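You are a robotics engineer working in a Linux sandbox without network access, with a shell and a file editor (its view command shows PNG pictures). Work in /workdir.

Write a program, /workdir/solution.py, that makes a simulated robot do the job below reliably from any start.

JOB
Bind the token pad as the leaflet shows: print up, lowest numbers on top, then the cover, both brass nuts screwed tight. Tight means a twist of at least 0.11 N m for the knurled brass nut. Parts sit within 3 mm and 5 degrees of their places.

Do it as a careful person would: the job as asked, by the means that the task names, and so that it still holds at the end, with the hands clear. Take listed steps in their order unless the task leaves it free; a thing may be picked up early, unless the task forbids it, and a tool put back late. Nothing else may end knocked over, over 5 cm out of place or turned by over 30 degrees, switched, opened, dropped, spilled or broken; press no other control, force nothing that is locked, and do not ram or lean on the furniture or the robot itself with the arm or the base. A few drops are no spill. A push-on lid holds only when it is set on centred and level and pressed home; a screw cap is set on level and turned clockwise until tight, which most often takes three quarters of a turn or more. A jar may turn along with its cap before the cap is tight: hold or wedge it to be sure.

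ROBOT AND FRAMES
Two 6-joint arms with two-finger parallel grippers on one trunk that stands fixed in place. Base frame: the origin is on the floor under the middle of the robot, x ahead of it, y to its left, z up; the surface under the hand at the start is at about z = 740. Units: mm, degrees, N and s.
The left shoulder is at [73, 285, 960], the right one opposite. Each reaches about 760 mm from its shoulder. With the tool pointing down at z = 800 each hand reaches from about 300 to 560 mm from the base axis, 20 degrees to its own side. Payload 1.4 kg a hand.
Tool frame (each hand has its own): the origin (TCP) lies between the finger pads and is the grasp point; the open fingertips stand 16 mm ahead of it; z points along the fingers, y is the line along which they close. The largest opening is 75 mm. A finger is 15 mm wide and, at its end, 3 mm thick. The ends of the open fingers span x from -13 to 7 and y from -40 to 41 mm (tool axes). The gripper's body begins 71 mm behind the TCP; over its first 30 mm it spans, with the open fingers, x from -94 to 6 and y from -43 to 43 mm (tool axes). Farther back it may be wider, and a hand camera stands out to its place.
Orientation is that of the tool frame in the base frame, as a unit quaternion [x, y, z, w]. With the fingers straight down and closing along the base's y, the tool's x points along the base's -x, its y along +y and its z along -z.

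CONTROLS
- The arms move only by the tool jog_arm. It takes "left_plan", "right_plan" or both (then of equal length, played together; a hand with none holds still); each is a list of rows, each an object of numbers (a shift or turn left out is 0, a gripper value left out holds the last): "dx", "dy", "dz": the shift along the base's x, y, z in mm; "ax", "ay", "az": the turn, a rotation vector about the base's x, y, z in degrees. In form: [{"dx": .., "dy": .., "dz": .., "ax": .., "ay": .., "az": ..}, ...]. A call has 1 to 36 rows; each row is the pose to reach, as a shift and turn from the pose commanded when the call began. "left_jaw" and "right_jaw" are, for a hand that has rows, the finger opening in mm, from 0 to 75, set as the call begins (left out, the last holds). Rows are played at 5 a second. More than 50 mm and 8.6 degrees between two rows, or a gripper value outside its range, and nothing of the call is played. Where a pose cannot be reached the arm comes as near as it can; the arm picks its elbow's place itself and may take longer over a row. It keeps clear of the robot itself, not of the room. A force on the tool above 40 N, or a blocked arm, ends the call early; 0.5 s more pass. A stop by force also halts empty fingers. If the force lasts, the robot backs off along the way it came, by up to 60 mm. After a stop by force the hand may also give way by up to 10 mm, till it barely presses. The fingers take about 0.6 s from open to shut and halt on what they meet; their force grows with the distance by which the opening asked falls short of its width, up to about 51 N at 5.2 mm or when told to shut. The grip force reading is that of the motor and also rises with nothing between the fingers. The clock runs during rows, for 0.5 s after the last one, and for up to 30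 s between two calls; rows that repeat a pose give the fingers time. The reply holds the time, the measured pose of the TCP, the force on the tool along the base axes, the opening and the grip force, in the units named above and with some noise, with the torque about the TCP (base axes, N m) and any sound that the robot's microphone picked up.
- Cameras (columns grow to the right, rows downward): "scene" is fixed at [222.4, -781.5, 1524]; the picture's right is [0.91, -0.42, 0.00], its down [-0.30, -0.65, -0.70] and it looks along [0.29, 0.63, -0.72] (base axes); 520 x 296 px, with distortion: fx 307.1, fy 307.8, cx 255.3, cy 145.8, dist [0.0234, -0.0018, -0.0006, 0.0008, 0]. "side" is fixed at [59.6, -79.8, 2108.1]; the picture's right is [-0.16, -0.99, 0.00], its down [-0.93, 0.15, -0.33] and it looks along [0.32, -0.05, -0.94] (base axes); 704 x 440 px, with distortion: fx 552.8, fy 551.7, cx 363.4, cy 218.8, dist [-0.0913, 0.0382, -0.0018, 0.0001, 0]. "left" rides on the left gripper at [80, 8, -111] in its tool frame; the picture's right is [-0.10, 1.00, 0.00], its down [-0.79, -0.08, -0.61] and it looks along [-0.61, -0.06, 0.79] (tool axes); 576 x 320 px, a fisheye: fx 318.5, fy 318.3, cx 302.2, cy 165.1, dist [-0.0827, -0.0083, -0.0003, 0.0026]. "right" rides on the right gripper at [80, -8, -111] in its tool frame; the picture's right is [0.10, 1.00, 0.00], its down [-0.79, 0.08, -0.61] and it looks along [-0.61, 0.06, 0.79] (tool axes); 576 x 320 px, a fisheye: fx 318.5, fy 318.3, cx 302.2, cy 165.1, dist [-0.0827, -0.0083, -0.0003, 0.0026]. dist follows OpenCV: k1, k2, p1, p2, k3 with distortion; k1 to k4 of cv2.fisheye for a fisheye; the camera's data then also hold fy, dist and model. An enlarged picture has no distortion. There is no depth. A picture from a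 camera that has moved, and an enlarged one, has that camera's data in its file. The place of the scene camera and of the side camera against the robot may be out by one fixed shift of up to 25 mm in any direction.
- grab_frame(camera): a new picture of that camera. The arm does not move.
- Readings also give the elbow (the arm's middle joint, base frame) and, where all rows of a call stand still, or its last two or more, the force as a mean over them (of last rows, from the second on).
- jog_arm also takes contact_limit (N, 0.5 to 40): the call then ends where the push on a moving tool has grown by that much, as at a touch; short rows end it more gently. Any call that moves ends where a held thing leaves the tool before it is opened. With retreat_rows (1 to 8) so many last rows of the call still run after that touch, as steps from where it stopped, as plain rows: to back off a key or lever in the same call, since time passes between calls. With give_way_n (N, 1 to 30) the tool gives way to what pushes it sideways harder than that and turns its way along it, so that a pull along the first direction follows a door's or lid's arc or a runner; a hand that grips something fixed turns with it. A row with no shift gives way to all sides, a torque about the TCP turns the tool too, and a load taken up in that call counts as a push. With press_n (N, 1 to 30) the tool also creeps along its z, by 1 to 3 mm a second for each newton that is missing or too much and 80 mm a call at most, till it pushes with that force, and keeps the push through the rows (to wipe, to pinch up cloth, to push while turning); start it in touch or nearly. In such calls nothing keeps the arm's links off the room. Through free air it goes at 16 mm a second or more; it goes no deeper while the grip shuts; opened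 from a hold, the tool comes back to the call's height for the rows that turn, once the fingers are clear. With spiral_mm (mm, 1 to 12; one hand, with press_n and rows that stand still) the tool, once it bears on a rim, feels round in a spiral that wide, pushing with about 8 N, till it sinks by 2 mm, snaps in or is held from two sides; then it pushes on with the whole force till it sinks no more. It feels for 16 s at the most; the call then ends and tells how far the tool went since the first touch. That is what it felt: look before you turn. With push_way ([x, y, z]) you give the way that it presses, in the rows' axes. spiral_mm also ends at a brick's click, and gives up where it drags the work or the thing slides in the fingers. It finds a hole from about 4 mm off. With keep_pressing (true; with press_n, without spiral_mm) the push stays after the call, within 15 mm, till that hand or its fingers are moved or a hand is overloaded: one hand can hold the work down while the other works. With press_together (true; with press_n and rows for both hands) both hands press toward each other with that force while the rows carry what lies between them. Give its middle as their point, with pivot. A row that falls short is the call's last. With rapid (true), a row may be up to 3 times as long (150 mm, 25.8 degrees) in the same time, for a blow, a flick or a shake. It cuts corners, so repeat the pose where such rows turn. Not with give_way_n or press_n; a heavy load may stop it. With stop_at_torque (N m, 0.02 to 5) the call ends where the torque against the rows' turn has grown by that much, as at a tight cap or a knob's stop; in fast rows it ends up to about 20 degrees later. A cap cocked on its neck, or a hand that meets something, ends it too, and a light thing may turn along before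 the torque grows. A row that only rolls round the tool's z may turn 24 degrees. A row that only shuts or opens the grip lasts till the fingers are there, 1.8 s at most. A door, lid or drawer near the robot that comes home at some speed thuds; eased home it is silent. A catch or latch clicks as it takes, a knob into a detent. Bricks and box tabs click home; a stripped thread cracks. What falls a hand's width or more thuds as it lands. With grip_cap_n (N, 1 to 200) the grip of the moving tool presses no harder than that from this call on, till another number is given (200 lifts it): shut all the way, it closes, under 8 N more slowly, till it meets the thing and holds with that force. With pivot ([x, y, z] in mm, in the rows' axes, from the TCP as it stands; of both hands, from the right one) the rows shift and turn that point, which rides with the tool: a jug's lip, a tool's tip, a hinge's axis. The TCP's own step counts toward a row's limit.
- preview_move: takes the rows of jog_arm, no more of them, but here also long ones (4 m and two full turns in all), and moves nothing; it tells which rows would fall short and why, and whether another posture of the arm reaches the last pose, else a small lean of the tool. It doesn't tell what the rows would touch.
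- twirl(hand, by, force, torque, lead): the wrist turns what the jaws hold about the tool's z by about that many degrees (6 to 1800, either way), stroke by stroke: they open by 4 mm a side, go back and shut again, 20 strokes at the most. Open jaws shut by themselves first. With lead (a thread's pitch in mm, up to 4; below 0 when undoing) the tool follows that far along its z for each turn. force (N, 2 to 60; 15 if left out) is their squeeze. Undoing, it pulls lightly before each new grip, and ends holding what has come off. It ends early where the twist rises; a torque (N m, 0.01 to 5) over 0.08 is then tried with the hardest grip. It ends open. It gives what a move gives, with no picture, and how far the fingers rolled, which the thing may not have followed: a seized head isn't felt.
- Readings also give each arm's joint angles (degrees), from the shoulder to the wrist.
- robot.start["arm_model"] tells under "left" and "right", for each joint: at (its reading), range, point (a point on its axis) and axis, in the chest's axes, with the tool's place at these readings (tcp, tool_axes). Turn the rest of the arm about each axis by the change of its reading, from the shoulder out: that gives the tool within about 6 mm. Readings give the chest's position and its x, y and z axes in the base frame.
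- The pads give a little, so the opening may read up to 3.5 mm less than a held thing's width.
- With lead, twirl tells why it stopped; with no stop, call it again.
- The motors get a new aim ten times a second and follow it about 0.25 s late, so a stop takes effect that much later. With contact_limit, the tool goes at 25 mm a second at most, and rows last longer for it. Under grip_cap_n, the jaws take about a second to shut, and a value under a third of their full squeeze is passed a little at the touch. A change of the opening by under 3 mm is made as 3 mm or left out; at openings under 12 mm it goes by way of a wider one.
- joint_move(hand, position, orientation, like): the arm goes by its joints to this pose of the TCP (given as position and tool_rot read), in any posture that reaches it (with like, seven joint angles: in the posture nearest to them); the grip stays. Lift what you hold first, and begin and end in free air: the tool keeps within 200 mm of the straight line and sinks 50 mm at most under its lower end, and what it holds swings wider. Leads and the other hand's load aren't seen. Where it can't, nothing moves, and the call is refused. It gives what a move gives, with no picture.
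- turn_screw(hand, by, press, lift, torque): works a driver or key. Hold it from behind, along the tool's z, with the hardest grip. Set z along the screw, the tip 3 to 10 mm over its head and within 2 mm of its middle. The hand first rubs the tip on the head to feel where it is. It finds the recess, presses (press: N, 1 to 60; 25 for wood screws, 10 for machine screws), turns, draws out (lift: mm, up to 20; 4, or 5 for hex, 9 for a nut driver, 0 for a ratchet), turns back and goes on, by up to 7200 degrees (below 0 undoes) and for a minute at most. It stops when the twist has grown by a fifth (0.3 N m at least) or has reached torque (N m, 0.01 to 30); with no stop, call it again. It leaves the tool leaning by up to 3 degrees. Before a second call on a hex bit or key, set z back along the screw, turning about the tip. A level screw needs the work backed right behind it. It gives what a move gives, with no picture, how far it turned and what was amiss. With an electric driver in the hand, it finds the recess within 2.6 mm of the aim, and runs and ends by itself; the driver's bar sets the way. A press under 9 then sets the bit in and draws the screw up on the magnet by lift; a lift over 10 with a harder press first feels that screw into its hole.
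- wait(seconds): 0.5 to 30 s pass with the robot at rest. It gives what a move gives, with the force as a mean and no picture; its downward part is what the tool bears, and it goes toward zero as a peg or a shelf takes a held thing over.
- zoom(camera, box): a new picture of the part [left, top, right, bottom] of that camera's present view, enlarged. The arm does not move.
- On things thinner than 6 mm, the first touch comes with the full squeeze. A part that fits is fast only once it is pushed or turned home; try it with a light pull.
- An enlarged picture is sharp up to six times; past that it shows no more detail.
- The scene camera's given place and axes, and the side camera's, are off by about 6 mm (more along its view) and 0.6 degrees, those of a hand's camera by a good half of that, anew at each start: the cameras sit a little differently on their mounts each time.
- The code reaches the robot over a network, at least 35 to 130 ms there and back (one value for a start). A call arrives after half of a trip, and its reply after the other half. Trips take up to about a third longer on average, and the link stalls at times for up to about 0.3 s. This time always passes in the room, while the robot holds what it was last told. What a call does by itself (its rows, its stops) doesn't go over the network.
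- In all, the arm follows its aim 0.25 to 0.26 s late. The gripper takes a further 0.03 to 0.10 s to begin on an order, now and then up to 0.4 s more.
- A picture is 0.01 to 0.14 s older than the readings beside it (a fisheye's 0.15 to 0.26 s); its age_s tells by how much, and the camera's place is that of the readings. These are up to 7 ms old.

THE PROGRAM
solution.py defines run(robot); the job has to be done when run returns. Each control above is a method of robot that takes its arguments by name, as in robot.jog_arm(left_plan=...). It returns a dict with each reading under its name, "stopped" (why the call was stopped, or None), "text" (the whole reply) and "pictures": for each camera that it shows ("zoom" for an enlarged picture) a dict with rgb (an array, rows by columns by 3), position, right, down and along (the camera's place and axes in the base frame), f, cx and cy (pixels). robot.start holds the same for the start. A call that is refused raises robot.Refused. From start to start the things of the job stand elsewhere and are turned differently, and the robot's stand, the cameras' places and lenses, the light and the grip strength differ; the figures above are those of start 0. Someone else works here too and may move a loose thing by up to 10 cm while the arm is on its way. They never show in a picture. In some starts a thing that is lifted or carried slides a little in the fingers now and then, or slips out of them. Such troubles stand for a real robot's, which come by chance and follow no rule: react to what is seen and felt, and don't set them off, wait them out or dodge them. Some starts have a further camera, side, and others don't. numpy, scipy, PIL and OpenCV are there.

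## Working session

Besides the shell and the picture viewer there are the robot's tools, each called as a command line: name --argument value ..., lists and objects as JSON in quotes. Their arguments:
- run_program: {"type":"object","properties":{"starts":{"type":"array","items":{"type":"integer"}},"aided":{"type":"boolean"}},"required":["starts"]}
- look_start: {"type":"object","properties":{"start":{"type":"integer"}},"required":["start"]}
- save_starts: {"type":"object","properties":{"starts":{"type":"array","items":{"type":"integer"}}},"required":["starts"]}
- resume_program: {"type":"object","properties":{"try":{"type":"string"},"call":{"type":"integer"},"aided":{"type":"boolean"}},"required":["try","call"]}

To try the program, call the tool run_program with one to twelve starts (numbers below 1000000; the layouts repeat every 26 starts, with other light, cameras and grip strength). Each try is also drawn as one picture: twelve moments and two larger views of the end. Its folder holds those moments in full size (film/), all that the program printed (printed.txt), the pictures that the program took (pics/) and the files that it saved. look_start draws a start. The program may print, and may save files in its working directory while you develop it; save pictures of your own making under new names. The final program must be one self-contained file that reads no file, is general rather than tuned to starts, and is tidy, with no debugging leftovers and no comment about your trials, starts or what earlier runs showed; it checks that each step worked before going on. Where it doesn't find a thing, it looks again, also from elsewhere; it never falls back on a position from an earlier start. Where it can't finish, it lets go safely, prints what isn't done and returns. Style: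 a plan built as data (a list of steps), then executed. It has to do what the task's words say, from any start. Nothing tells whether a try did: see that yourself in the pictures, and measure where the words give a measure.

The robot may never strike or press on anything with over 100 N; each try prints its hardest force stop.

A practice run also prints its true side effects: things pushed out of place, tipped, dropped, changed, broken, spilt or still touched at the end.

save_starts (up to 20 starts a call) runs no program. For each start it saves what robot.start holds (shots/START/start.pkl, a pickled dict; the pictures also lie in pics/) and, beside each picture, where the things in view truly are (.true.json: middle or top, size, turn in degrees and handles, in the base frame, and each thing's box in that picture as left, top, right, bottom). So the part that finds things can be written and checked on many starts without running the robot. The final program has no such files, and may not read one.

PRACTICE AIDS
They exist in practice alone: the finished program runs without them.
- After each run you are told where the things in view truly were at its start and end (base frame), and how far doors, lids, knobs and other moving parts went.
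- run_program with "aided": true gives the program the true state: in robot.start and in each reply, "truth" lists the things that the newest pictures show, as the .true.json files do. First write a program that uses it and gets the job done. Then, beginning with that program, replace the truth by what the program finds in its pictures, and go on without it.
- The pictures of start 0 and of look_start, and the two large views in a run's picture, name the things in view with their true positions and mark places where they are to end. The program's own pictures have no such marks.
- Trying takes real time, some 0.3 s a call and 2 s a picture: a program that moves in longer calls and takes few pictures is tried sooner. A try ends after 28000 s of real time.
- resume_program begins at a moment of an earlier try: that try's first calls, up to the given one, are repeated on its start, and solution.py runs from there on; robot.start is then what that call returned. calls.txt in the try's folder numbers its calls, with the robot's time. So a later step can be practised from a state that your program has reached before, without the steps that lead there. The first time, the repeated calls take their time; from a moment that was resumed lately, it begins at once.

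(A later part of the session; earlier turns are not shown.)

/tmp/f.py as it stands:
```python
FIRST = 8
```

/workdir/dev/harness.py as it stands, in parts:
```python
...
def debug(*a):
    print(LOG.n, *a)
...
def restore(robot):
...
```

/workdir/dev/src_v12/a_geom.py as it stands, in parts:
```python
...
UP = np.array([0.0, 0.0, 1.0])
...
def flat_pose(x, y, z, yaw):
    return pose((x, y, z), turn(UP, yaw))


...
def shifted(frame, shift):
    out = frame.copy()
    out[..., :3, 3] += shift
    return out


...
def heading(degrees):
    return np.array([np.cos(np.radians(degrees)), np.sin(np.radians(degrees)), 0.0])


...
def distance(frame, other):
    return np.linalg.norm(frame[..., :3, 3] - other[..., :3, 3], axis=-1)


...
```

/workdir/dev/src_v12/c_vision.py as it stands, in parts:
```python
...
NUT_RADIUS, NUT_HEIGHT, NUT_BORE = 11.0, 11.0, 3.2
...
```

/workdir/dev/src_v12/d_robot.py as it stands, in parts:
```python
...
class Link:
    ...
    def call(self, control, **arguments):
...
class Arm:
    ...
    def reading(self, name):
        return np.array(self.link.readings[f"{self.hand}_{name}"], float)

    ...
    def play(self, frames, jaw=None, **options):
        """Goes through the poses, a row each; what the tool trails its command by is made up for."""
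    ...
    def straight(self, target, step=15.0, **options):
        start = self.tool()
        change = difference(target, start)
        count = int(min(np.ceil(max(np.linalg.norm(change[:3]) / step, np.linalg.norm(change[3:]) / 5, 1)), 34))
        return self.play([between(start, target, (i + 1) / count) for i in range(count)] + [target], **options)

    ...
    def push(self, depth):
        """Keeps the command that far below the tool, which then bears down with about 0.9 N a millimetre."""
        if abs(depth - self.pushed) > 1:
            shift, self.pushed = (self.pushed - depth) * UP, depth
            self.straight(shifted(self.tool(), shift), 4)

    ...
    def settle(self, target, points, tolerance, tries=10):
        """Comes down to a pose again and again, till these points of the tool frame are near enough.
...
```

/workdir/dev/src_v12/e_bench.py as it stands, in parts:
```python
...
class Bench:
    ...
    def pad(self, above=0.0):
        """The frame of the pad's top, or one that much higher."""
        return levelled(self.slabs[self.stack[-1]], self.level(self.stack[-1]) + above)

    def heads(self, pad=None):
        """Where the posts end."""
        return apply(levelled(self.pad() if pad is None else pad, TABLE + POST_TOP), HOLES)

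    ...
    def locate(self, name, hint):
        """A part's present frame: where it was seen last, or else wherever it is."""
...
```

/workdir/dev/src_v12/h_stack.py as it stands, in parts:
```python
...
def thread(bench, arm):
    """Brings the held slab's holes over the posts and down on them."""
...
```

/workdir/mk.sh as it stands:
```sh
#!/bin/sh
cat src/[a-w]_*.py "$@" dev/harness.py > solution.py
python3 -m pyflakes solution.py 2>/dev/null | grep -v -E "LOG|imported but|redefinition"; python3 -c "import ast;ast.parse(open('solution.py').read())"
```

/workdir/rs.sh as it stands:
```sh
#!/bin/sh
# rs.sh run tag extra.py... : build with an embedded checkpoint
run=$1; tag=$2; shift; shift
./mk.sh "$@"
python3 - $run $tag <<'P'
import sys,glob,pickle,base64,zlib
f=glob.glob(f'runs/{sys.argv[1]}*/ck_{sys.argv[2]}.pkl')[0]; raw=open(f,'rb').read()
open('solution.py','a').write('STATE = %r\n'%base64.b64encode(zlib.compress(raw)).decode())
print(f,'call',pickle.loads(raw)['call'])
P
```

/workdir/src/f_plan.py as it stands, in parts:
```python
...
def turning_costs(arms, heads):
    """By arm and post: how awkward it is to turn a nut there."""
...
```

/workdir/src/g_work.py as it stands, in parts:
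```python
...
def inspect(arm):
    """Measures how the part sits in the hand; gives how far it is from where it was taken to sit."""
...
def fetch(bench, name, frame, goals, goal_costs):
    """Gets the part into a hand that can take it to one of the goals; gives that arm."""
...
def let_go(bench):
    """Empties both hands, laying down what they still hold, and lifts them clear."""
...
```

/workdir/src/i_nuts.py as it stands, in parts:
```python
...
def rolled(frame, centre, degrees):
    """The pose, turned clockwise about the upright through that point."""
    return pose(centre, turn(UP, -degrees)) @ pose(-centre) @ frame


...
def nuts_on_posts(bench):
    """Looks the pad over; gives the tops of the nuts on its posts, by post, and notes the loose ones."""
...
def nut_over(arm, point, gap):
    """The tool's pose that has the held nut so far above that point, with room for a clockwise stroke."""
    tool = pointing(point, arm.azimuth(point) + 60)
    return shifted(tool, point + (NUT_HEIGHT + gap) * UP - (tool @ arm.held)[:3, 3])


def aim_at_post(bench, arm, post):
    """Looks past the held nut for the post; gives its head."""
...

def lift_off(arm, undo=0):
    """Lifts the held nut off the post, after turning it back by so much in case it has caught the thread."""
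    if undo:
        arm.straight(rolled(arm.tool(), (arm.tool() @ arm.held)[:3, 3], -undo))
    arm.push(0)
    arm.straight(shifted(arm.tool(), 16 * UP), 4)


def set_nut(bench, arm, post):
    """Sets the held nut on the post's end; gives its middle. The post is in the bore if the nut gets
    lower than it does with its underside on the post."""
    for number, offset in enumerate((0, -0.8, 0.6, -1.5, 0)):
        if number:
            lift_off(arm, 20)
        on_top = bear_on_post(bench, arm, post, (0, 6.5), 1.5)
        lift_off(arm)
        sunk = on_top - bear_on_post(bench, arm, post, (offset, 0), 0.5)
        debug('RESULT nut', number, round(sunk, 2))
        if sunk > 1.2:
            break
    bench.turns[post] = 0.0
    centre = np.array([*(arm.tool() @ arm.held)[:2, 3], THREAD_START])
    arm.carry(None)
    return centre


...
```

```bash
cd /workdir && cat src/d_robot.py
```

```text
# ------------------------------------------------------------- calibration

class Trouble(Exception):
    """A step didn't go as planned."""


class Calibration:
    """Kalman filter over the errors of both arms' readings and the places of the slabs that they see."""

    # joint offsets, the sag of four joints, shift and tilt of the arm's foot, turn of the camera
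    USUAL = [0.0, 0.4, 0.2, 0.0, 0.0, 0.0] + [0.35, 0.3, 0.6, -0.6] + [0, 0, 1] + [0.0, -0.9] + [0.0, 0.0, 0.0]
    SPREAD = [0.6, 0.7, 0.7, 3.0, 1.8, 3.0] + [0.4, 0.6, 0.4, 0.5] + [2, 2, 2] + [0.5, 0.4] + [0.3, 0.4, 0.3]
    NOISE = np.array([1.0, 1.0, 0.6, 0.2, 0.2, 0.25])

    def __init__(self):
        size = len(self.SPREAD)
        self.slots = {hand: size * i + np.arange(size) for i, hand in enumerate(HANDS)}
        self.slots.update({name: 2 * size + 3 * i + np.arange(3) for i, name in enumerate(THICKNESS)})
        self.covariance = np.diag(np.square(self.SPREAD * 2 + [0.0] * 3 * len(THICKNESS)))
        self.state = np.array(self.USUAL * 2 + [0.0] * 3 * len(THICKNESS))
        self.placed, self.sightings = set(), collections.Counter()

    def observe(self, arm, view, name, fit, level):
        """Takes in a slab seen lying level with its top at that height; one that has moved starts anew."""
        in_tool = inverse(arm.truly(view.posture)) @ fit.frame
        noise = 4 * fit.covariance + np.diag(self.NOISE ** 2)
        own, place = self.slots[arm.hand], self.slots[name]
        used = np.concatenate([own, place])

        def misfit(values):
            seen = arm.truly(view.posture, values[:-3]) @ in_tool
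            return difference(seen, flat_pose(*values[-3:-1], level, values[-1]))

        for anew in ([False, True] if name in self.placed else [True]):
            state, covariance = self.state.copy(), self.covariance.copy()
            if anew:
                state[place] = *fit.frame[:2, 3], yaw_of(fit.frame)
                covariance[place] = covariance[:, place] = 0
                covariance[place, place] = 300.0 ** 2
            estimate, slopes = state, np.zeros((6, len(state)))
            for _ in range(3):
                error = misfit(estimate[used])
                slopes[:, used] = np.transpose([misfit(estimate[used] + step) - error
                                                for step in 0.01 * np.eye(len(used))]) / 0.01
                error = error + slopes @ (state - estimate)
                weight = np.linalg.inv(slopes @ covariance @ slopes.T + noise)
                gain = covariance @ slopes.T @ weight
                estimate = state - gain @ error
            debug('cal', arm.hand, name, anew, error, round(error @ weight @ error, 1))
            if error @ weight @ error < 22:
                self.state, self.covariance = estimate, covariance - gain @ slopes @ covariance
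                self.covariance = (self.covariance + self.covariance.T) / 2
                self.placed.add(name)
                self.sightings[arm.hand] += 1
                return


# -------------------------------------------------------------------- arms

ROW_KEYS = ("dx", "dy", "dz", "ax", "ay", "az")
OPEN = 75.0
SAFE = TABLE + POST_TOP + 17
STAND_EDGE = np.array([178.0, 858.0])       # x and z of the robot's stand, which the hands keep clear of
BULGES, BULGE_RADII = np.array([(-50.0, 0, -76), (80, 0, -115)]), np.array([55.0, 10.0])    # gripper body, camera
ZEROED_AT = np.array([370.0, 0.0, 900.0])   # from the floor under an arm's foot: where its position reads true
ELBOW_SHARE = 8.5       # the most of that zeroing that falls on the elbow: a stretched arm gets only a part
FINGERTIP = np.array([5.5, 1.65, 14.2])
CAMERA_HULL = np.array([(x, y, z) for x, z in ((98, -108), (68, -92), (0, -150), (90, -140)) for y in (-28, 28)], float)


def approach(start, end, count):
    """Rows that wait at one pose, go evenly to the other and wait there."""
    return [between(start, end, i / count) for i in range(count + 1)] + [end]


class Link:
    """The robot and its latest readings."""

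    def __init__(self, robot):
        self.robot, self.readings, self.still = robot, robot.start, False

    def call(self, control, **arguments):
        try:
            reply = getattr(self.robot, control)(**arguments)
        except self.robot.Refused as refusal:
            raise Trouble(f"{control} was refused: {refusal}") from None
        if "left_position" in reply:
            self.readings, self.still = reply, False
        return reply


class Arm:
    """One arm with its camera. Poses are true ones, as far as the calibration knows them."""

    def __init__(self, link, hand, calibration):
        start = link.robot.start
        self.link, self.hand, self.calibration = link, hand, calibration
        self.side = 1 if hand == "left" else -1
        self.kinematics = Kinematics(start["arm_model"][hand], np.array(start["chest position"]))
        self.zeroed = self.kinematics.solve(pointing(self.kinematics.base * [1, 1, 0] + ZEROED_AT, 0))
        self.lens = View(start["pictures"][hand])
        self.lens.pose = inverse(self.read_pose()) @ self.lens.pose
        self.mount_shift, self.cast, self.pushed = np.zeros(3), None, 0.0
        self.carry(None)

    def carry(self, name, held=None):
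        """Notes what the hand holds, and its frame in the tool's."""
        self.part, self.held = name, held
        self.floor = TABLE + 34 if name == "board" else SAFE
        self.load = np.zeros((0, 3)) if name is None else apply(held, body_of(name))

    def has_hold(self):
        lean = np.arcsin(abs(self.held[1, 2]))
        expected = 2 * NUT_RADIUS if self.part == "nut" else WIDTH * np.cos(lean) + THICKNESS[self.part] * np.sin(lean)
        excess = self.reading("width") - expected
        return -5 < excess < (1 if self.part == "nut" else 9) and self.reading("grip_force") > 4

    def reading(self, name):
        return np.array(self.link.readings[f"{self.hand}_{name}"], float)

    def read_pose(self):
        return pose(self.reading("position"), Rotation.from_quat(self.reading("tool_rot")).as_matrix())

    def posture(self):
        return self.kinematics.solve(self.read_pose())

    def errors(self):
        return self.calibration.state[self.calibration.slots[self.hand]]

    @staticmethod
    def bends(posture, errors):
        bends = errors[:6] + np.sin(np.radians(posture)) * np.pad(errors[6:10], 1)
        bends[..., 1:4] = np.cumsum(bends[..., 1:4], -1)
        return bends

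    def bent(self, posture, errors):
        return self.kinematics.forward(posture + self.bends(posture, errors)) @ pose(rot=from_rotvec(errors[15:]))

    def foot(self, errors):
        """The tilt and shift of the whole arm that make up for its joints' errors at one place."""
        tilt = pose(self.kinematics.base, from_rotvec([*errors[13:15], 0])) @ pose(-self.kinematics.base)
        miss = self.kinematics.forward(self.zeroed) - tilt @ self.bent(self.zeroed, errors)
        return shifted(tilt, errors[10:13] + miss[:3, 3])

    def granted(self, posture, motion):
        """As much of a motion of the foot as the arm gets in this posture."""
        share = ELBOW_SHARE / np.maximum(self.kinematics.elbow_need(posture, motion), ELBOW_SHARE)
        return np.eye(4) + share[..., None, None] * (motion - np.eye(4))

    def truly(self, posture, errors=None):
        """Where the tool is while the motors read this posture."""
        errors = self.errors() if errors is None else errors
        return self.granted(posture, self.foot(errors)) @ self.bent(posture, errors)

    def posture_for(self, frames, rounds=6):
        """What the motors read while the tool is at these poses."""
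        errors = self.errors()
        frames = frames @ pose(rot=from_rotvec(-errors[15:]))
        part = whole = inverse(self.foot(errors))
        for _ in range(rounds):
            true = self.kinematics.solve(part @ frames)
            posture = true - self.bends(true - self.bends(true, errors), errors)
            part, before = self.granted(posture, whole), part
            if np.allclose(part, before, atol=0.05):
                break
        return posture

    def as_read(self, frame):
        """The pose that the readings give while the tool is at this one."""
        posture = self.posture_for(frame)
        return shifted(self.kinematics.forward(posture), frame[:3, 3] - self.truly(posture)[:3, 3])

    def margin(self, frames):
        """How well the arm keeps from its limits at these poses, and the hand from the robot's stand.
        Where the arm gets only a part of its zeroing, it counts as near a limit."""
        beyond, posture = np.maximum(apply(frames, BULGES)[..., ::2] - STAND_EDGE, 0), self.posture_for(frames, 3)
        room = (np.linalg.norm(beyond, axis=-1) - BULGE_RADII).min(-1)
        spare = ELBOW_SHARE - self.kinematics.elbow_need(posture, self.foot(self.errors()))
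        return np.min([self.kinematics.margin(posture), room / 2, np.maximum(14 + 4 * spare, 6)], 0)

    def tool(self):
        return self.truly(self.posture())

    def eye(self):
        return apply(self.tool(), self.lens.pose[:3, 3] + self.mount_shift)

    def azimuth(self, point):
        offset = np.asarray(point)[:2] - self.kinematics.base[:2]
        return np.degrees(np.arctan2(offset[1], offset[0]))

    def radius(self, point):
        return np.linalg.norm((point - self.kinematics.base)[:2])

    def radial(self, azimuth, radius, height, pitch):
        """A tool pose in the arm's own plane; azimuths count toward the other arm."""
        yaw = -self.side * azimuth
        return pointing((self.kinematics.base + radius * heading(yaw)) * [1, 1, 0] + height * UP, yaw, pitch)

    def raised(self, frames, extra=0.0):
        """The poses, lifted till the hand and its load are above all that stands on the table."""
        points = np.vstack([*gripper_hulls(OPEN), CAMERA_HULL, self.load])
        lowest = apply(frames, points)[..., 2].min(-1)
        return shifted(frames, np.maximum(self.floor + extra - lowest, 0)[..., None] * UP)

    # ---- motion

    def play(self, frames, jaw=None, **options):
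        """Goes through the poses, a row each; what the tool trails its command by is made up for."""
        path = [self.tool()]
        for frame in frames:
            last, step = path[-1], difference(frame, path[-1])
            count = int(max(np.linalg.norm(step[:3]) / 46, np.linalg.norm(step[3:]) / 8)) + 1
            path += [between(last, frame, (i + 1) / count) for i in range(count)]
        if jaw is not None:
            options[f"{self.hand}_jaw"] = float(jaw)
        for first in range(1, len(path), 36):
            start = self.as_read(self.tool())
            rows = [dict(zip(ROW_KEYS, difference(self.as_read(frame), start).round(3).tolist()))
                    for frame in path[first:first + 36]]
            reply = self.link.call("jog_arm", **{f"{self.hand}_plan": rows}, **options)
            if "out of reach" in reply["text"]:
                debug('SHORT', [l for l in reply["text"].splitlines() if "out of reach" in l])
            if self.part and not self.has_hold():
                raise Trouble(f"the {self.part} slipped from the {self.hand} hand")
            if reply["stopped"]:
                debug('STOPPED', reply["stopped"])
                self.pushed = 0.0
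                return reply["stopped"]
        return None

    def straight(self, target, step=15.0, **options):
        start = self.tool()
        change = difference(target, start)
        count = int(min(np.ceil(max(np.linalg.norm(change[:3]) / step, np.linalg.norm(change[3:]) / 5, 1)), 34))
        return self.play([between(start, target, (i + 1) / count) for i in range(count)] + [target], **options)

    def reach(self, target, step, tolerance):
        """Goes straight to a pose, and adds what the joints' friction has swallowed."""
        for _ in range(3):
            self.straight(target, step)
            if distance(self.tool(), target) < tolerance:
                return

    def push(self, depth):
        """Keeps the command that far below the tool, which then bears down with about 0.9 N a millimetre."""
        if abs(depth - self.pushed) > 1:
            shift, self.pushed = (self.pushed - depth) * UP, depth
            self.straight(shifted(self.tool(), shift), 4)

    def jaws(self, opening, **options):
        """Sets the fingers and waits for them; gives the opening that they reached."""
        if self.play([self.tool()] * 6, opening, **options):
            self.play([self.tool()] * 6, opening, **options)
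        return float(self.reading("width"))

    def release(self):
        self.carry(None)
        if self.reading("width") < OPEN - 4:
            self.jaws(OPEN)

    def backed_off(self, target, lift):
        """A pose from which every joint comes to the target from its usual side, taking up its play."""
        return self.truly(self.posture_for(shifted(target, lift * UP)) + [2.0, 0, 0, 0, 1.8, 1.8])

    def rise(self):
        target = self.raised(self.tool(), 4)
        if target[2, 3] > self.tool()[2, 3] + 8:
            if self.margin(target) < -3:
                target = shifted(target, -15 * heading(self.azimuth(target[:3, 3])))
            self.straight(target)

    def travel(self, target):
        """Goes by the joints to a pose, above all that stands on the table."""
        if self.margin(target) < -2:
            raise Trouble(f"the {self.hand} hand can't reach that far")
        near = self.backed_off(target, 18 if self.margin(shifted(target, 18 * UP)) > 2 else 0)
        for _ in range(4):
            self.rise()
            start, end = self.posture(), self.posture_for(near)
            path = np.array([self.truly(start + share * (end - start)) for share in np.linspace(0, 1, 161)])
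            path = self.raised(path, -4)
            rows = np.cumsum([0] + [max(np.linalg.norm(step[:3]) / 40, np.linalg.norm(step[3:]) / 7)
                                    for step in map(difference, path[1:], path)])
            shares = np.linspace(0, 1, int(1.3 * rows[-1]) + 3)[1:]
            eased = shares - 0.3 * np.sin(2 * np.pi * shares) / (2 * np.pi)
            frames = [*path[np.searchsorted(rows, eased * rows[-1]).clip(0, 160)], *approach(near, target, 4)]
            stopped = self.play(frames)
            miss = difference(self.tool(), target)
            if not stopped and np.linalg.norm(miss[:3]) < 12 and np.linalg.norm(miss[3:]) < 3 and miss[2] > -5:
                return
            debug('travel miss', miss)
        raise Trouble(f"the {self.hand} hand doesn't get to where it should")

    def settle(self, target, points, tolerance, tries=10):
        """Comes down to a pose again and again, till these points of the tool frame are near enough.
        The joints stick and slip, so each time they start well back and arrive from the same side."""
        swing = True
        for attempt in range(tries):
            tool = self.tool()
            aim = target if swing else shifted(tool, 0.7 * (apply(target, points) - apply(tool, points)).mean(0))
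            above, aside = shifted(aim, 26 * UP), self.backed_off(aim, 26)
            frames = [between(tool, above, 0.4), between(tool, above, 0.8), above]
            if swing:
                frames += [aside, *approach(aside, shifted(aim, 8 * UP), 3), above]
            self.play(frames + approach(above, aim, 7))
            miss = apply(self.tool(), points) - apply(target, points)
            debug('settle', swing, miss.ravel())
            allowed = tolerance * (1 + attempt / tries)
            if np.linalg.norm(miss[:, :2], axis=1).max() < allowed and abs(miss[:, 2].mean()) < 1.0 + allowed:
                return
            overshot = -miss.mean(0) @ heading(self.posture()[0] + 90)
            turned = difference(self.tool(), target)[3:]
            swing = overshot > 0.7 * allowed or abs(turned[2]) > 0.7 * allowed or np.linalg.norm(turned) > 0.9

    # ---- the camera

    def hold_still(self):
        for _ in range(4):
            if self.link.still:
                return
            before = self.read_pose()
            self.link.call("wait", seconds=0.5)
            self.link.still = distance(before, self.read_pose()) < 0.6

    def look(self, points=None, at_load=False):
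        """An enlarged picture of these points, or else a wide one."""
        self.hold_still()
        tool, middle, half = self.tool(), np.zeros(2), 0.95
        if points is not None:
            local = apply(inverse(tool @ shifted(self.lens.pose, self.mount_shift)), points)
            flat = np.clip(local[:, :2] / np.maximum(local[:, 2:], 20), -1.3, 1.3)
            middle = (flat.min(0) + flat.max(0)) / 2
            middle[1] = np.clip(middle[1], -0.52, 0.5)
            half = np.clip(abs(flat - middle).max() + 0.03, 0.1, half)
        ends = self.lens.project(apply(self.lens.pose, [[*(middle + [side * half, 0]), 1] for side in (-1, 1)]))
        height, width = self.lens.rgb.shape[:2]
        left = int(np.clip(ends[0, 0], 0, width - 50))
        right = int(np.clip(ends[1, 0], left + 48, width - 1))
        row = int(np.clip(ends[:, 1].mean(), 11, height - 12))
        view = View(self.link.call("zoom", camera=self.hand, box=[left, row - 10, right, row + 10])["pictures"]["zoom"])
        view.posture, view.in_tool = self.posture(), inverse(self.read_pose()) @ view.pose
        hulls = gripper_hulls(float(self.reading("width"))) + ([self.load] if len(self.load) and not at_load else [])
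        self.cast = read_colours(self.place(view), self.cast, [apply(tool, hull) for hull in hulls]).cast
        debug_view(self, view, hulls)
        return view

    def place(self, view):
        """Gives a view its pose by the present calibration."""
        view.pose = self.truly(view.posture) @ shifted(view.in_tool, self.mount_shift)
        return view

    def sight_fingertips(self):
        """How far the camera sits from its given place, by where the open fingertips show; None if unclear."""
        tips = np.array([(FINGERTIP + [0, self.reading("width") / 2, 0]) * [1, side, 1] for side in (-1, 1)])
        tool = self.tool()
        view = self.look(apply(tool, tips * [1, 1.7, 1]))
        pixels = [fingertip(view, tool @ pose(tip)) for tip in tips]
        if any(pixel is None for pixel in pixels):
            return None
        rays = np.array([view.ray(pixel) for pixel in pixels]) @ tool[:3, :3]
        across = np.eye(3) - rays[:, :, None] * rays[:, None]
        eye, misfit = np.linalg.lstsq(np.vstack(across), (across @ tips[:, :, None]).ravel(), rcond=None)[:2]
        debug('tips', self.hand, eye - view.in_tool[:3, 3], misfit)
        return eye - view.in_tool[:3, 3] if misfit[0] < 0.6 else None

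    def calibrate_camera(self):
        shifts = []
        for azimuth, radius in itertools.product((25, 40, 10, 32), (330, 380, 290)):
            self.travel(self.radial(azimuth, radius, 900, 0))
            shift = self.sight_fingertips()
            if shift is None:
                continue
            agreeing = [other for other in shifts if np.linalg.norm(other - shift) < 0.8]
            shifts.append(shift)
            self.mount_shift = np.mean(agreeing + [shift], 0) if agreeing else np.median(shifts, 0)
            if agreeing:
                return
        if not shifts:
            raise Trouble(f"the {self.hand} camera doesn't make out its fingertips")
```

```bash
cd /workdir && cat > dev/x40.py <<'P'

def run(robot):
    bench = restore(robot)
    let_go(bench)
    post = POST
    nuts_on_posts(bench)
    costs = turning_costs(bench.arms, bench.heads()[[post]])
    hint = min(bench.nuts, key=lambda nut: distance(nut, bench.pad()), default=None)
    goals = np.array([flat_pose(*bench.heads()[post] + NUT_HEIGHT * UP, yaw) for yaw in range(0, 360, 20)])
    arm = fetch(bench, "nut", bench.locate("nut", hint), goals, costs)
    rng = np.random.default_rng(1)
    for k in range(N):
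        offset = np.array([0, 6.5]) if k % 4 == 0 else rng.uniform(-2.4, 2.4, 2) if k % 4 > 1 else np.zeros(2)
        head = aim_at_post(bench, arm, post)
        eye = arm.eye()
        point = head + arm.tool()[:3, :2] @ offset
        arm.settle(nut_over(arm, point, 4), arm.held[None, :3, 3], 1.5)
        inspect(arm)
        goal = shifted(arm.tool(), -12 * UP)
        arm.straight(goal, 1.2)
        arm.pushed = max(arm.tool()[2, 3] - goal[2, 3], 0)
        out = []
        def note():
            arm.link.call("wait", seconds=0.5)
            f = arm.reading('wrist_force')
            nut = (arm.tool() @ arm.held)[:3, 3]
            out.append([*((nut - head) @ arm.tool()[:3, :3])[:2], arm.tool()[2, 3], f[2]])
        note()
        tool = arm.tool()
        arm.play([shifted(tool, r * heading(a)) for r, a in zip(np.interp(np.arange(32), (0, 6, 24, 31), (1, STIR, STIR, 0)), 45 * np.arange(32))] + [tool])
        note()
        debug('TRIAL', k, offset, 'head', head, 'held', arm.held[:3, 3], np.array(out).ravel())
        lift_off(arm, 20)
P
echo "POST = 1; N = 20; STIR = 4" > /tmp/f.py; ./rs.sh 083_start114 first7 dev/x40.py /tmp/f.py
```

```text
runs/083_start114/ck_first7.pkl call 617
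```

resume_program --try "083_start114" --call 617

```text
start 114: the program ran to its end; ended at 1738 s after 369 calls; force stops 0; side effects: vr pad nut0 is still touched; picture: runs/087_start114/film.png
truly, at the start (base frame, mm): back board middle [576.0, -226.0, 767.0], turned -127.0 degrees; blue token wad middle [321.0, 37.0, 745.0], turned -40.0 degrees; green token wad middle [324.0, -187.0, 745.0], turned 150.0 degrees; yellow token wad middle [274.0, 238.0, 745.0], turned -125.0 degrees; pink token wad middle [368.0, -422.0, 745.0], turned -163.0 degrees; red pad cover middle [555.0, 58.0, 755.0], turned -93.0 degrees; knurled brass nut middle [481.0, -26.0, 745.0], turned -72.0 degrees; knurled brass nut middle [482.0, -250.0, 745.0], turned 176.0 degrees; cover rest middle [555.0, 58.0, 747.0], turned -93.0 degrees
truly, at the end (base frame, mm): back board middle [295.0, -193.0, 767.0], turned -9.0 degrees; blue token wad middle [295.0, -192.0, 749.0], turned -9.0 degrees; green token wad middle [295.0, -193.0, 759.0], turned -9.0 degrees; yellow token wad middle [295.0, -193.0, 769.0], turned -9.0 degrees; pink token wad middle [295.0, -193.0, 779.0], turned -9.0 degrees; red pad cover middle [295.0, -193.0, 785.0], turned -9.0 degrees; knurled brass nut middle [348.0, -187.0, 811.0], turned 79.0 degrees; knurled brass nut middle [247.0, -168.0, 792.0], turned 159.0 degrees; cover rest middle [555.0, 58.0, 747.0], turned -93.0 degrees
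real 914 calls 369
```

```bash
cd /workdir && grep -E "TRIAL|Trouble" runs/087*/dbg.txt | cut -c1-220
```

```text
38 TRIAL 0 [0.  6.5] head [ 389.86 -119.58  795.  ] held [ 0.65 -0.07  5.92] [ -0.59   4.38 811.78   6.5   -0.27   3.87 811.71   3.5 ]
53 TRIAL 1 [0. 0.] head [ 390.55 -119.47  795.  ] held [0.79 0.4  6.53] [ -0.26   0.22 809.78   2.4   -0.14   0.14 809.66   3.4 ]
68 TRIAL 2 [0.06 2.16] head [ 388.31 -124.12  795.  ] held [1.12 0.42 6.55] [  0.13   2.63 809.59   3.7    0.2    2.32 809.41   3.9 ]
88 TRIAL 3 [-1.71  2.15] head [ 376.23 -129.65  795.  ] held [1.64 0.28 6.05] [ -0.96   1.39 809.43   3.8   -0.89   1.46 809.06   4.1 ]
103 TRIAL 4 [0.  6.5] head [ 370.32 -133.1   795.  ] held [1.85 0.19 5.05] [  0.06   6.19 810.52   3.8    0.35   5.7  810.46   4.7 ]
118 TRIAL 5 [0. 0.] head [ 371.04 -133.15  795.  ] held [1.91 0.53 5.89] [  0.7    1.2  808.84   3.5    0.72   0.57 808.63   3.9 ]
139 TRIAL 6 [-0.9  -0.37] head [ 366.41 -140.12  795.  ] held [1.55 0.47 5.86] [  0.14  -0.99 810.2    5.6    0.21  -1.22 810.22   5.1 ]
162 TRIAL 7 [ 1.57 -0.44] head [ 360.14 -146.22  795.  ] held [1.63 0.41 4.89] [  1.28  -0.59 810.03   3.5    1.56  -1.11 810.04   4.4 ]
177 TRIAL 8 [0.  6.5] head [ 360.81 -146.33  795.  ] held [1.67 0.15 4.36] [ -0.58   6.68 810.04   5.8    0.5    5.62 810.     5.4 ]
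192 TRIAL 9 [0. 0.] head [ 361.51 -146.81  795.  ] held [1.69 0.1  4.43] [ -0.19  -0.37 808.38   5.5   -0.5   -0.17 808.19   5.5 ]
212 TRIAL 10 [ 0.24 -2.27] head [ 356.89 -153.12  795.  ] held [1.73 0.23 4.24] [  0.43  -3.3  809.95   5.9    0.48  -3.67 809.98   5.2 ]
227 TRIAL 11 [1.22 0.18] head [ 357.92 -153.97  795.  ] held [1.71 0.22 4.61] [  0.6   -0.73 808.19   5.5    0.66  -0.88 808.03   4.8 ]
247 TRIAL 12 [0.  6.5] head [ 352.47 -161.72  795.  ] held [1.77 0.39 4.4 ] [ -0.6    5.3  809.82   4.9   -0.51   4.78 809.72   5.9 ]
262 TRIAL 13 [0. 0.] head [ 353.45 -161.92  795.  ] held [1.82 0.15 3.42] [ -0.79  -0.1  807.85   4.    -0.63  -0.51 807.75   4.5 ]
278 TRIAL 14 [-0.82  1.38] head [ 350.31 -168.23  795.  ] held [1.64 0.28 4.14] [ -0.41   1.29 807.94   4.    -0.32   1.13 807.87   5.8 ]
298 TRIAL 15 [-0.94 -0.22] head [ 345.61 -173.01  795.  ] held [2.08 0.44 3.77] [ -1.23  -1.44 807.93   4.    -0.78  -1.89 807.73   4.7 ]
315 TRIAL 16 [0.  6.5] head [ 345.57 -178.34  795.  ] held [1.01 0.38 5.46] [  0.03   5.43 809.57   4.8    0.42   4.86 809.47   4.9 ]
331 TRIAL 17 [0. 0.] head [ 345.89 -178.77  795.  ] held [1.38 0.33 4.64] [ -0.78  -1.18 808.14   3.4   -0.84  -1.16 807.61   3.5 ]
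351 TRIAL 18 [-1.76 -0.47] head [ 346.43 -183.71  795.  ] held [2.06 0.6  4.47] [ -2.1   -1.14 807.69   4.    -1.88  -1.69 807.21   4.1 ]
366 TRIAL 19 [-1.42 -1.14] head [ 348.63 -185.55  795.  ] held [2.07 0.46 4.01] [ -0.99  -1.9  809.15   5.4   -0.47  -2.33 809.08   5.2 ]
```

```bash
cd /workdir && python3 - <<'P'
from dev.sub import sub
sub('src/i_nuts.py',('''def lift_off(arm, undo=0):
    """Lifts the held nut off the post, after turning it back by so much in case it has caught the thread."""
    if undo:
        arm.straight(rolled(arm.tool(), (arm.tool() @ arm.held)[:3, 3], -undo))
    arm.push(0)
''','''def lift_off(arm):
    arm.push(0)
'''),('''    for number, offset in enumerate((0, -0.8, 0.6, -1.5, 0)):
        if number:
            lift_off(arm, 20)
''','''    for number, offset in enumerate(((0, 0), (-0.8, 0), (0, 0.8), (0, -0.8), (0.8, 0), (-1.5, 0))):
        if number:
            lift_off(arm)
'''),('post, (offset, 0), 0.5)','post, offset, 0.5)'),('if sunk > 1.2:','if sunk > 0.9:'))
sub('dev/x40.py',('lift_off(arm, 20)','lift_off(arm)'),('''        tool = arm.tool()
        arm.play([shifted(tool, r * heading(a)) for r, a in zip(np.interp(np.arange(32), (0, 6, 24, 31), (1, STIR, STIR, 0)), 45 * np.arange(32))] + [tool])
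        note()
''',''))
P
echo "POST = 1; N = 16" > /tmp/f.py; ./rs.sh 083_start114 first7 dev/x40.py /tmp/f.py
```

```text
runs/083_start114/ck_first7.pkl call 617
```

resume_program --try "083_start114" --call 617

```text
start 114: the program ran to its end; ended at 1401 s after 235 calls; force stops 0; side effects: vr pad nut0 is still touched; picture: runs/088_start114/film.png
truly, at the start (base frame, mm): back board middle [576.0, -226.0, 767.0], turned -127.0 degrees; blue token wad middle [321.0, 37.0, 745.0], turned -40.0 degrees; green token wad middle [324.0, -187.0, 745.0], turned 150.0 degrees; yellow token wad middle [274.0, 238.0, 745.0], turned -125.0 degrees; pink token wad middle [368.0, -422.0, 745.0], turned -163.0 degrees; red pad cover middle [555.0, 58.0, 755.0], turned -93.0 degrees; knurled brass nut middle [481.0, -26.0, 745.0], turned -72.0 degrees; knurled brass nut middle [482.0, -250.0, 745.0], turned 176.0 degrees; cover rest middle [555.0, 58.0, 747.0], turned -93.0 degrees
truly, at the end (base frame, mm): back board middle [367.0, -398.0, 767.0], turned 34.0 degrees; blue token wad middle [367.0, -398.0, 749.0], turned 34.0 degrees; green token wad middle [367.0, -398.0, 759.0], turned 34.0 degrees; yellow token wad middle [367.0, -398.0, 769.0], turned 34.0 degrees; pink token wad middle [367.0, -399.0, 779.0], turned 34.0 degrees; red pad cover middle [367.0, -399.0, 785.0], turned 34.0 degrees; knurled brass nut middle [333.0, -423.0, 838.0], turned 10.0 degrees; knurled brass nut middle [315.0, -413.0, 792.0], turned -155.0 degrees
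Traceback (most recent call last):
  File "solution.py", line 2316, in run
    _run(L)
    ~~~~^^^
  File "solution.py", line 2269, in run
    head = aim_at_post(bench, arm, post)
  File "solution.py", line 2060, in aim_at_post
    raise Trouble("the post can't be made out")
<run_path>.Trouble: the post can't be made out

real 441 calls 235
```

```bash
cd /workdir && grep -E "TRIAL|Trouble" runs/088*/dbg.txt | cut -c1-220
```

```text
36 TRIAL 0 [0.  6.5] head [ 390.04 -119.65  795.  ] held [1.03 0.41 5.88] [ -0.08   5.54 810.83   3.2 ]
48 TRIAL 1 [0. 0.] head [ 390.01 -119.56  795.  ] held [1.11 0.35 6.  ] [ -0.24  -1.07 809.07   2.5 ]
60 TRIAL 2 [0.06 2.16] head [ 388.54 -121.69  795.  ] held [1.17 0.33 5.58] [  0.02   2.27 809.     4.6 ]
77 TRIAL 3 [-1.71  2.15] head [ 382.39 -124.4   795.  ] held [1.56 0.19 5.17] [ -1.49  -1.83 805.93  -0.3 ]
95 TRIAL 4 [0.  6.5] head [ 368.95 -119.99  795.  ] held [1.69 0.09 5.78] [ -0.87   5.04 810.88   5.5 ]
107 TRIAL 5 [0. 0.] head [ 368.85 -119.93  795.  ] held [1.92 0.25 5.44] [ -0.61  -0.98 809.23   2.7 ]
119 TRIAL 6 [-0.9  -0.37] head [ 366.56 -121.34  795.  ] held [1.99 0.41 5.84] [ -0.9    0.17 809.06   3.4 ]
131 TRIAL 7 [ 1.57 -0.44] head [ 362.86 -122.8   795.  ] held [2.04 0.37 5.48] [  2.02  -1.5  810.9    3.8 ]
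143 TRIAL 8 [0.  6.5] head [ 362.91 -122.47  795.  ] held [1.72 0.31 5.73] [ -0.45   6.09 810.8    5.3 ]
156 TRIAL 9 [0. 0.] head [ 362.8  -122.48  795.  ] held [1.49 0.5  6.08] [ -0.62  -0.48 808.76   3.3 ]
    raise Trouble("the post can't be made out")
<run_path>.Trouble: the post can't be made out
```

```bash
cd /workdir && python3 - <<'P'
from dev.sub import sub
sub('src/i_nuts.py',('''def lift_off(arm):
    arm.push(0)
''','''def lift_off(arm, undo=0):
    """Lifts the held nut off the post, after turning it back by so much in case it has caught the thread."""
    if undo:
        arm.straight(rolled(arm.tool(), (arm.tool() @ arm.held)[:3, 3], -undo))
    arm.push(0)
'''),('''        if number:
            lift_off(arm)
''','''        if number:
            lift_off(arm, 20)
'''))
P
sed -n 240,275p runs/083_start115/dbg.txt | cut -c1-170; echo; sed -n 170,200p runs/083_start111/dbg.txt | cut -c1-170
```

```text
220 fit yellow False [0.   0.21 0.   0.09 0.   0.12] [413.35 141.15 766.71] 142.03 tilt 4.26 [20.    0.25  0.05]
220 fit yellow False [0.33 0.08 0.23 0.11 0.12 0.06] [440.43 139.18 731.79] 138.27 tilt 41.49 [20.    0.11  0.04]
220 fit yellow False [0.33 0.   0.3  0.02 0.   0.  ] [430.13 134.85 751.82] 139.26 tilt 51.01 [20.    0.11  0.01]
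220 fit yellow False [0.08 0.04 0.02 0.07 0.   0.06] [421.22 137.4  763.76] 143.62 tilt 55.4 [20.    0.    0.03]
220 fit yellow False [0.   0.08 0.16 0.16 0.12 0.19] [403.57 136.85 776.55] 139.79 tilt 66.07 [20.    0.11  0.06]
220 fit yellow False [0.12 0.   0.11 0.02 0.12 0.06] [396.82 139.93 763.4 ] -38.76 tilt 92.35 [20.    0.39  0.03]
224 fit yellow False [0.   0.04 0.05 0.16 0.   0.  ] [431.56 144.31 750.89] 142.87 tilt 0.72 [6.   0.   0.13]
224 fit yellow False [0.08 0.04 0.05 0.   0.19 0.  ] [440.96 154.15 774.26] 132.79 tilt 21.71 [20.    0.08  0.15]
224 fit yellow False [0.04 0.08 0.11 0.   0.12 0.  ] [433.62 156.7  776.49] 134.59 tilt 31.96 [20.    0.    0.14]
224 fit yellow False [0.   0.08 0.09 0.07 0.   0.12] [418.   168.55 777.76] 127.63 tilt 41.19 [20.    0.14  0.12]
224 fit yellow False [0.33 0.12 0.05 0.02 0.06 0.  ] [424.17 144.21 763.35] 154.12 tilt 12.46 [20.    0.17  0.11]
224 fit yellow False [0.   0.12 0.05 0.05 0.06 0.  ] [426.78 143.86 766.37] 150.96 tilt 23.79 [20.    0.06  0.11]
224 fit yellow False [0.12 0.08 0.14 0.07 0.12 0.19] [439.05 148.99 746.63] -36.07 tilt 39.95 [20.    0.33  0.12]
224 fit yellow False [0.08 0.   0.41 0.11 0.25 0.12] [435.33 154.08 763.94] 142.78 tilt 61.39 [20.    0.    0.11]
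224 fit yellow False [0.12 0.08 0.   0.16 0.   0.12] [433.29 161.03 766.94] 141.37 tilt 72.21 [20.    0.    0.23]
224 fit yellow False [0.   0.04 0.   0.   0.06 0.  ] [445.6  144.02 773.09] 142.14 tilt 86.85 [20.  0.  0.]
Trouble: the yellow is nowhere to be seen
252 fit yellow False [0.04 0.21 0.09 0.14 0.06 0.06] [446.69 140.44 724.45] -38.94 tilt 7.58 [6.   0.06 0.05]
252 fit yellow False [0.38 0.12 0.09 0.11 0.12 0.06] [429.02 140.07 753.85] 143.17 tilt 16.36 [20.    0.    0.04]
252 fit yellow False [0.04 0.17 0.11 0.   0.06 0.06] [423.79 141.56 777.14] 145.51 tilt 18.31 [20.    0.11  0.09]
252 fit yellow False [0.62 0.   0.25 0.43 0.06 0.06] [421.51 132.7  769.7 ] 138.49 tilt 53.08 [20.    0.14  0.01]
252 fit yellow False [0.17 0.33 0.18 0.11 0.12 0.06] [434.38 140.13 746.08] -37.3 tilt 13.62 [20.    0.06  0.05]
252 fit yellow False [0.12 0.21 0.05 0.11 0.   0.25] [447.87 140.66 722.97] -39.04 tilt 6.09 [20.    0.19  0.05]
252 fit yellow False [0.   0.04 0.23 0.11 0.06 0.12] [408.36 139.65 777.01] 139.86 tilt 53.36 [20.    0.08  0.04]
252 fit yellow False [0.12 0.08 0.07 0.   0.12 0.06] [428.18 135.46 755.58] 142.96 tilt 61.62 [20.    0.    0.02]
252 fit yellow False [0.12 0.04 0.3  0.3  0.12 0.12] [418.72 129.61 764.27] 139.24 tilt 65.56 [20.    0.03  0.04]
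252 fit yellow False [0.29 0.   0.   0.3  0.06 0.12] [411.42 122.08 780.25] 139.65 tilt 93.37 [20.    0.06  0.01]
Trouble: the yellow is nowhere to be seen
277 fit yellow False [0.17 0.12 0.   0.23 0.06 0.  ] [446.54 143.4  740.3 ] -37.07 tilt 2.02 [6.   0.83 0.14]
277 fit yellow False [0.17 0.12 0.05 0.02 0.06 0.  ] [419.74 153.34 783.48] 150.92 tilt 12.13 [20.    0.19  0.12]
277 fit yellow False [0.08 0.04 0.11 0.05 0.   0.19] [411.14 160.8  800.6 ] 143.4 tilt 51.99 [20.    0.33  0.13]
277 fit yellow False [0.04 0.12 0.07 0.   0.25 0.19] [415.42 138.2  771.54] -51.49 tilt 25.25 [20.    0.36  0.09]
277 fit yellow False [0.   0.   0.05 0.07 0.   0.  ] [411.76 157.67 762.89] -167.96 tilt 6.59 [20.    0.    0.08]
277 fit yellow False [0.   0.   0.02 0.09 0.   0.  ] [412.15 160.45 763.85] -165.52 tilt 31.28 [20.    0.    0.08]
277 fit yellow False [0.   0.   0.02 0.02 0.   0.  ] [410.61 163.89 768.56] -160.78 tilt 25.97 [20.    0.    0.08]
277 fit yellow False [0.08 0.04 0.11 0.02 0.19 0.12] [418.41 154.93 786.06] 143.26 tilt 49.86 [20.    0.28  0.13]

167 round [ 377.32 -217.04  795.  ] tilt 0.0 score 0.76 found 0.85 err 0.357
168 round [ 474.   -178.29  795.  ] tilt 0.0 score 0.91 found 1.0 err 0.07
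169 fit board True [0.42 1.   0.93 0.25 0.   0.  ] [ 431.06 -212.    744.84] 20.08 tilt 1.39 [6.   0.94 0.02]
169 cal right board False [ 0.33 -0.93  1.14 -1.39  0.01  0.14] 0.8
172 fit blue True [1.   0.96 0.7  0.57 1.   1.  ] [ 469.85 -291.62  860.  ] 20.14 tilt 0.35 []
172 inhand [ 0.06  0.14  0.24 -0.07 -0.08  0.  ]
173 round [ 376.8  -216.97  795.  ] tilt 0.0 score 0.77 found 0.77 err 0.23
174 round [ 474.16 -178.2   795.  ] tilt 0.0 score 0.9 found 1.0 err 0.046
175 fit board True [0.38 1.   0.89 0.07 0.   0.  ] [ 430.97 -211.97  744.93] 20.04 tilt 1.1 [6.   0.94 0.02]
175 cal right board False [ 0.24 -0.71  1.23 -1.1   0.02  0.14] 0.4
178 fit blue True [1.   0.92 0.7  0.55 1.   1.  ] [ 472.32 -302.    844.74] 19.94 tilt 0.27 []
178 inhand [-0.21 -0.1  -0.37 -0.13  0.01  0.04]
179 round [ 376.79 -217.24  795.  ] tilt 0.0 score 0.78 found 0.81 err 0.258
180 round [ 474.08 -178.58  795.  ] tilt 0.0 score 0.9 found 1.0 err 0.095
181 fit board True [0.5  1.   0.86 0.86 0.   0.  ] [ 430.96 -212.14  744.51] 20.03 tilt 1.04 [6.   0.97 0.02]
181 cal right board False [ 0.22 -0.79  0.81 -1.04 -0.05  0.14] 1.0
184 fit blue True [1.   1.   0.7  0.52 1.   1.  ] [ 481.29 -302.35  822.66] 20.07 tilt 0.11 []
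184 inhand [-0.02 -0.2   0.24  0.28  0.02 -0.01]
185 round [ 377.17 -216.73  795.  ] tilt 0.0 score 0.79 found 0.85 err 0.315
186 round [ 473.88 -178.65  795.  ] tilt 0.0 score 0.91 found 1.0 err 0.076
187 fit board True [0.58 1.   0.86 0.89 0.   0.  ] [ 430.84 -212.25  744.52] 20.04 tilt 0.91 [6.   0.97 0.02]
187 cal right board False [ 0.11 -0.84  0.82 -0.91  0.    0.15] 1.0
Trouble: the posts can't be made out
190 fit blue True [1.   1.   0.7  0.55 1.   1.  ] [ 519.6  -329.47  823.57] 80.23 tilt 0.32 []
190 inhand [ 0.11  0.22 -0.01  0.01 -0.06  0.05]
192 lowered [-0.31 -0.4   0.27  0.03  0.21 -0.02] [-1.4  0.5  0.5]
193 sink 2.5 [ 0.4  -0.29 -0.2 ] [-0.2  0.1  0.4]
198 fit blue True [1.   1.   1.   1.   0.69 1.  ] [ 519.86 -331.21  750.45] 79.89 tilt 0.31 [6.   0.69 0.11]
198 cal right blue False [ 166.28 -238.73  -11.19    1.04   -7.71  121.  ] 143737.9
198 cal right blue True [ 0.   -0.    0.45 -0.25 -0.18  0.  ] 0.3
201 fit blue True [1.   0.75 1.   0.95 1.   1.  ] [ 520.2  -329.96  750.34] 79.91 tilt 0.25 [6.   0.72 0.11]
```

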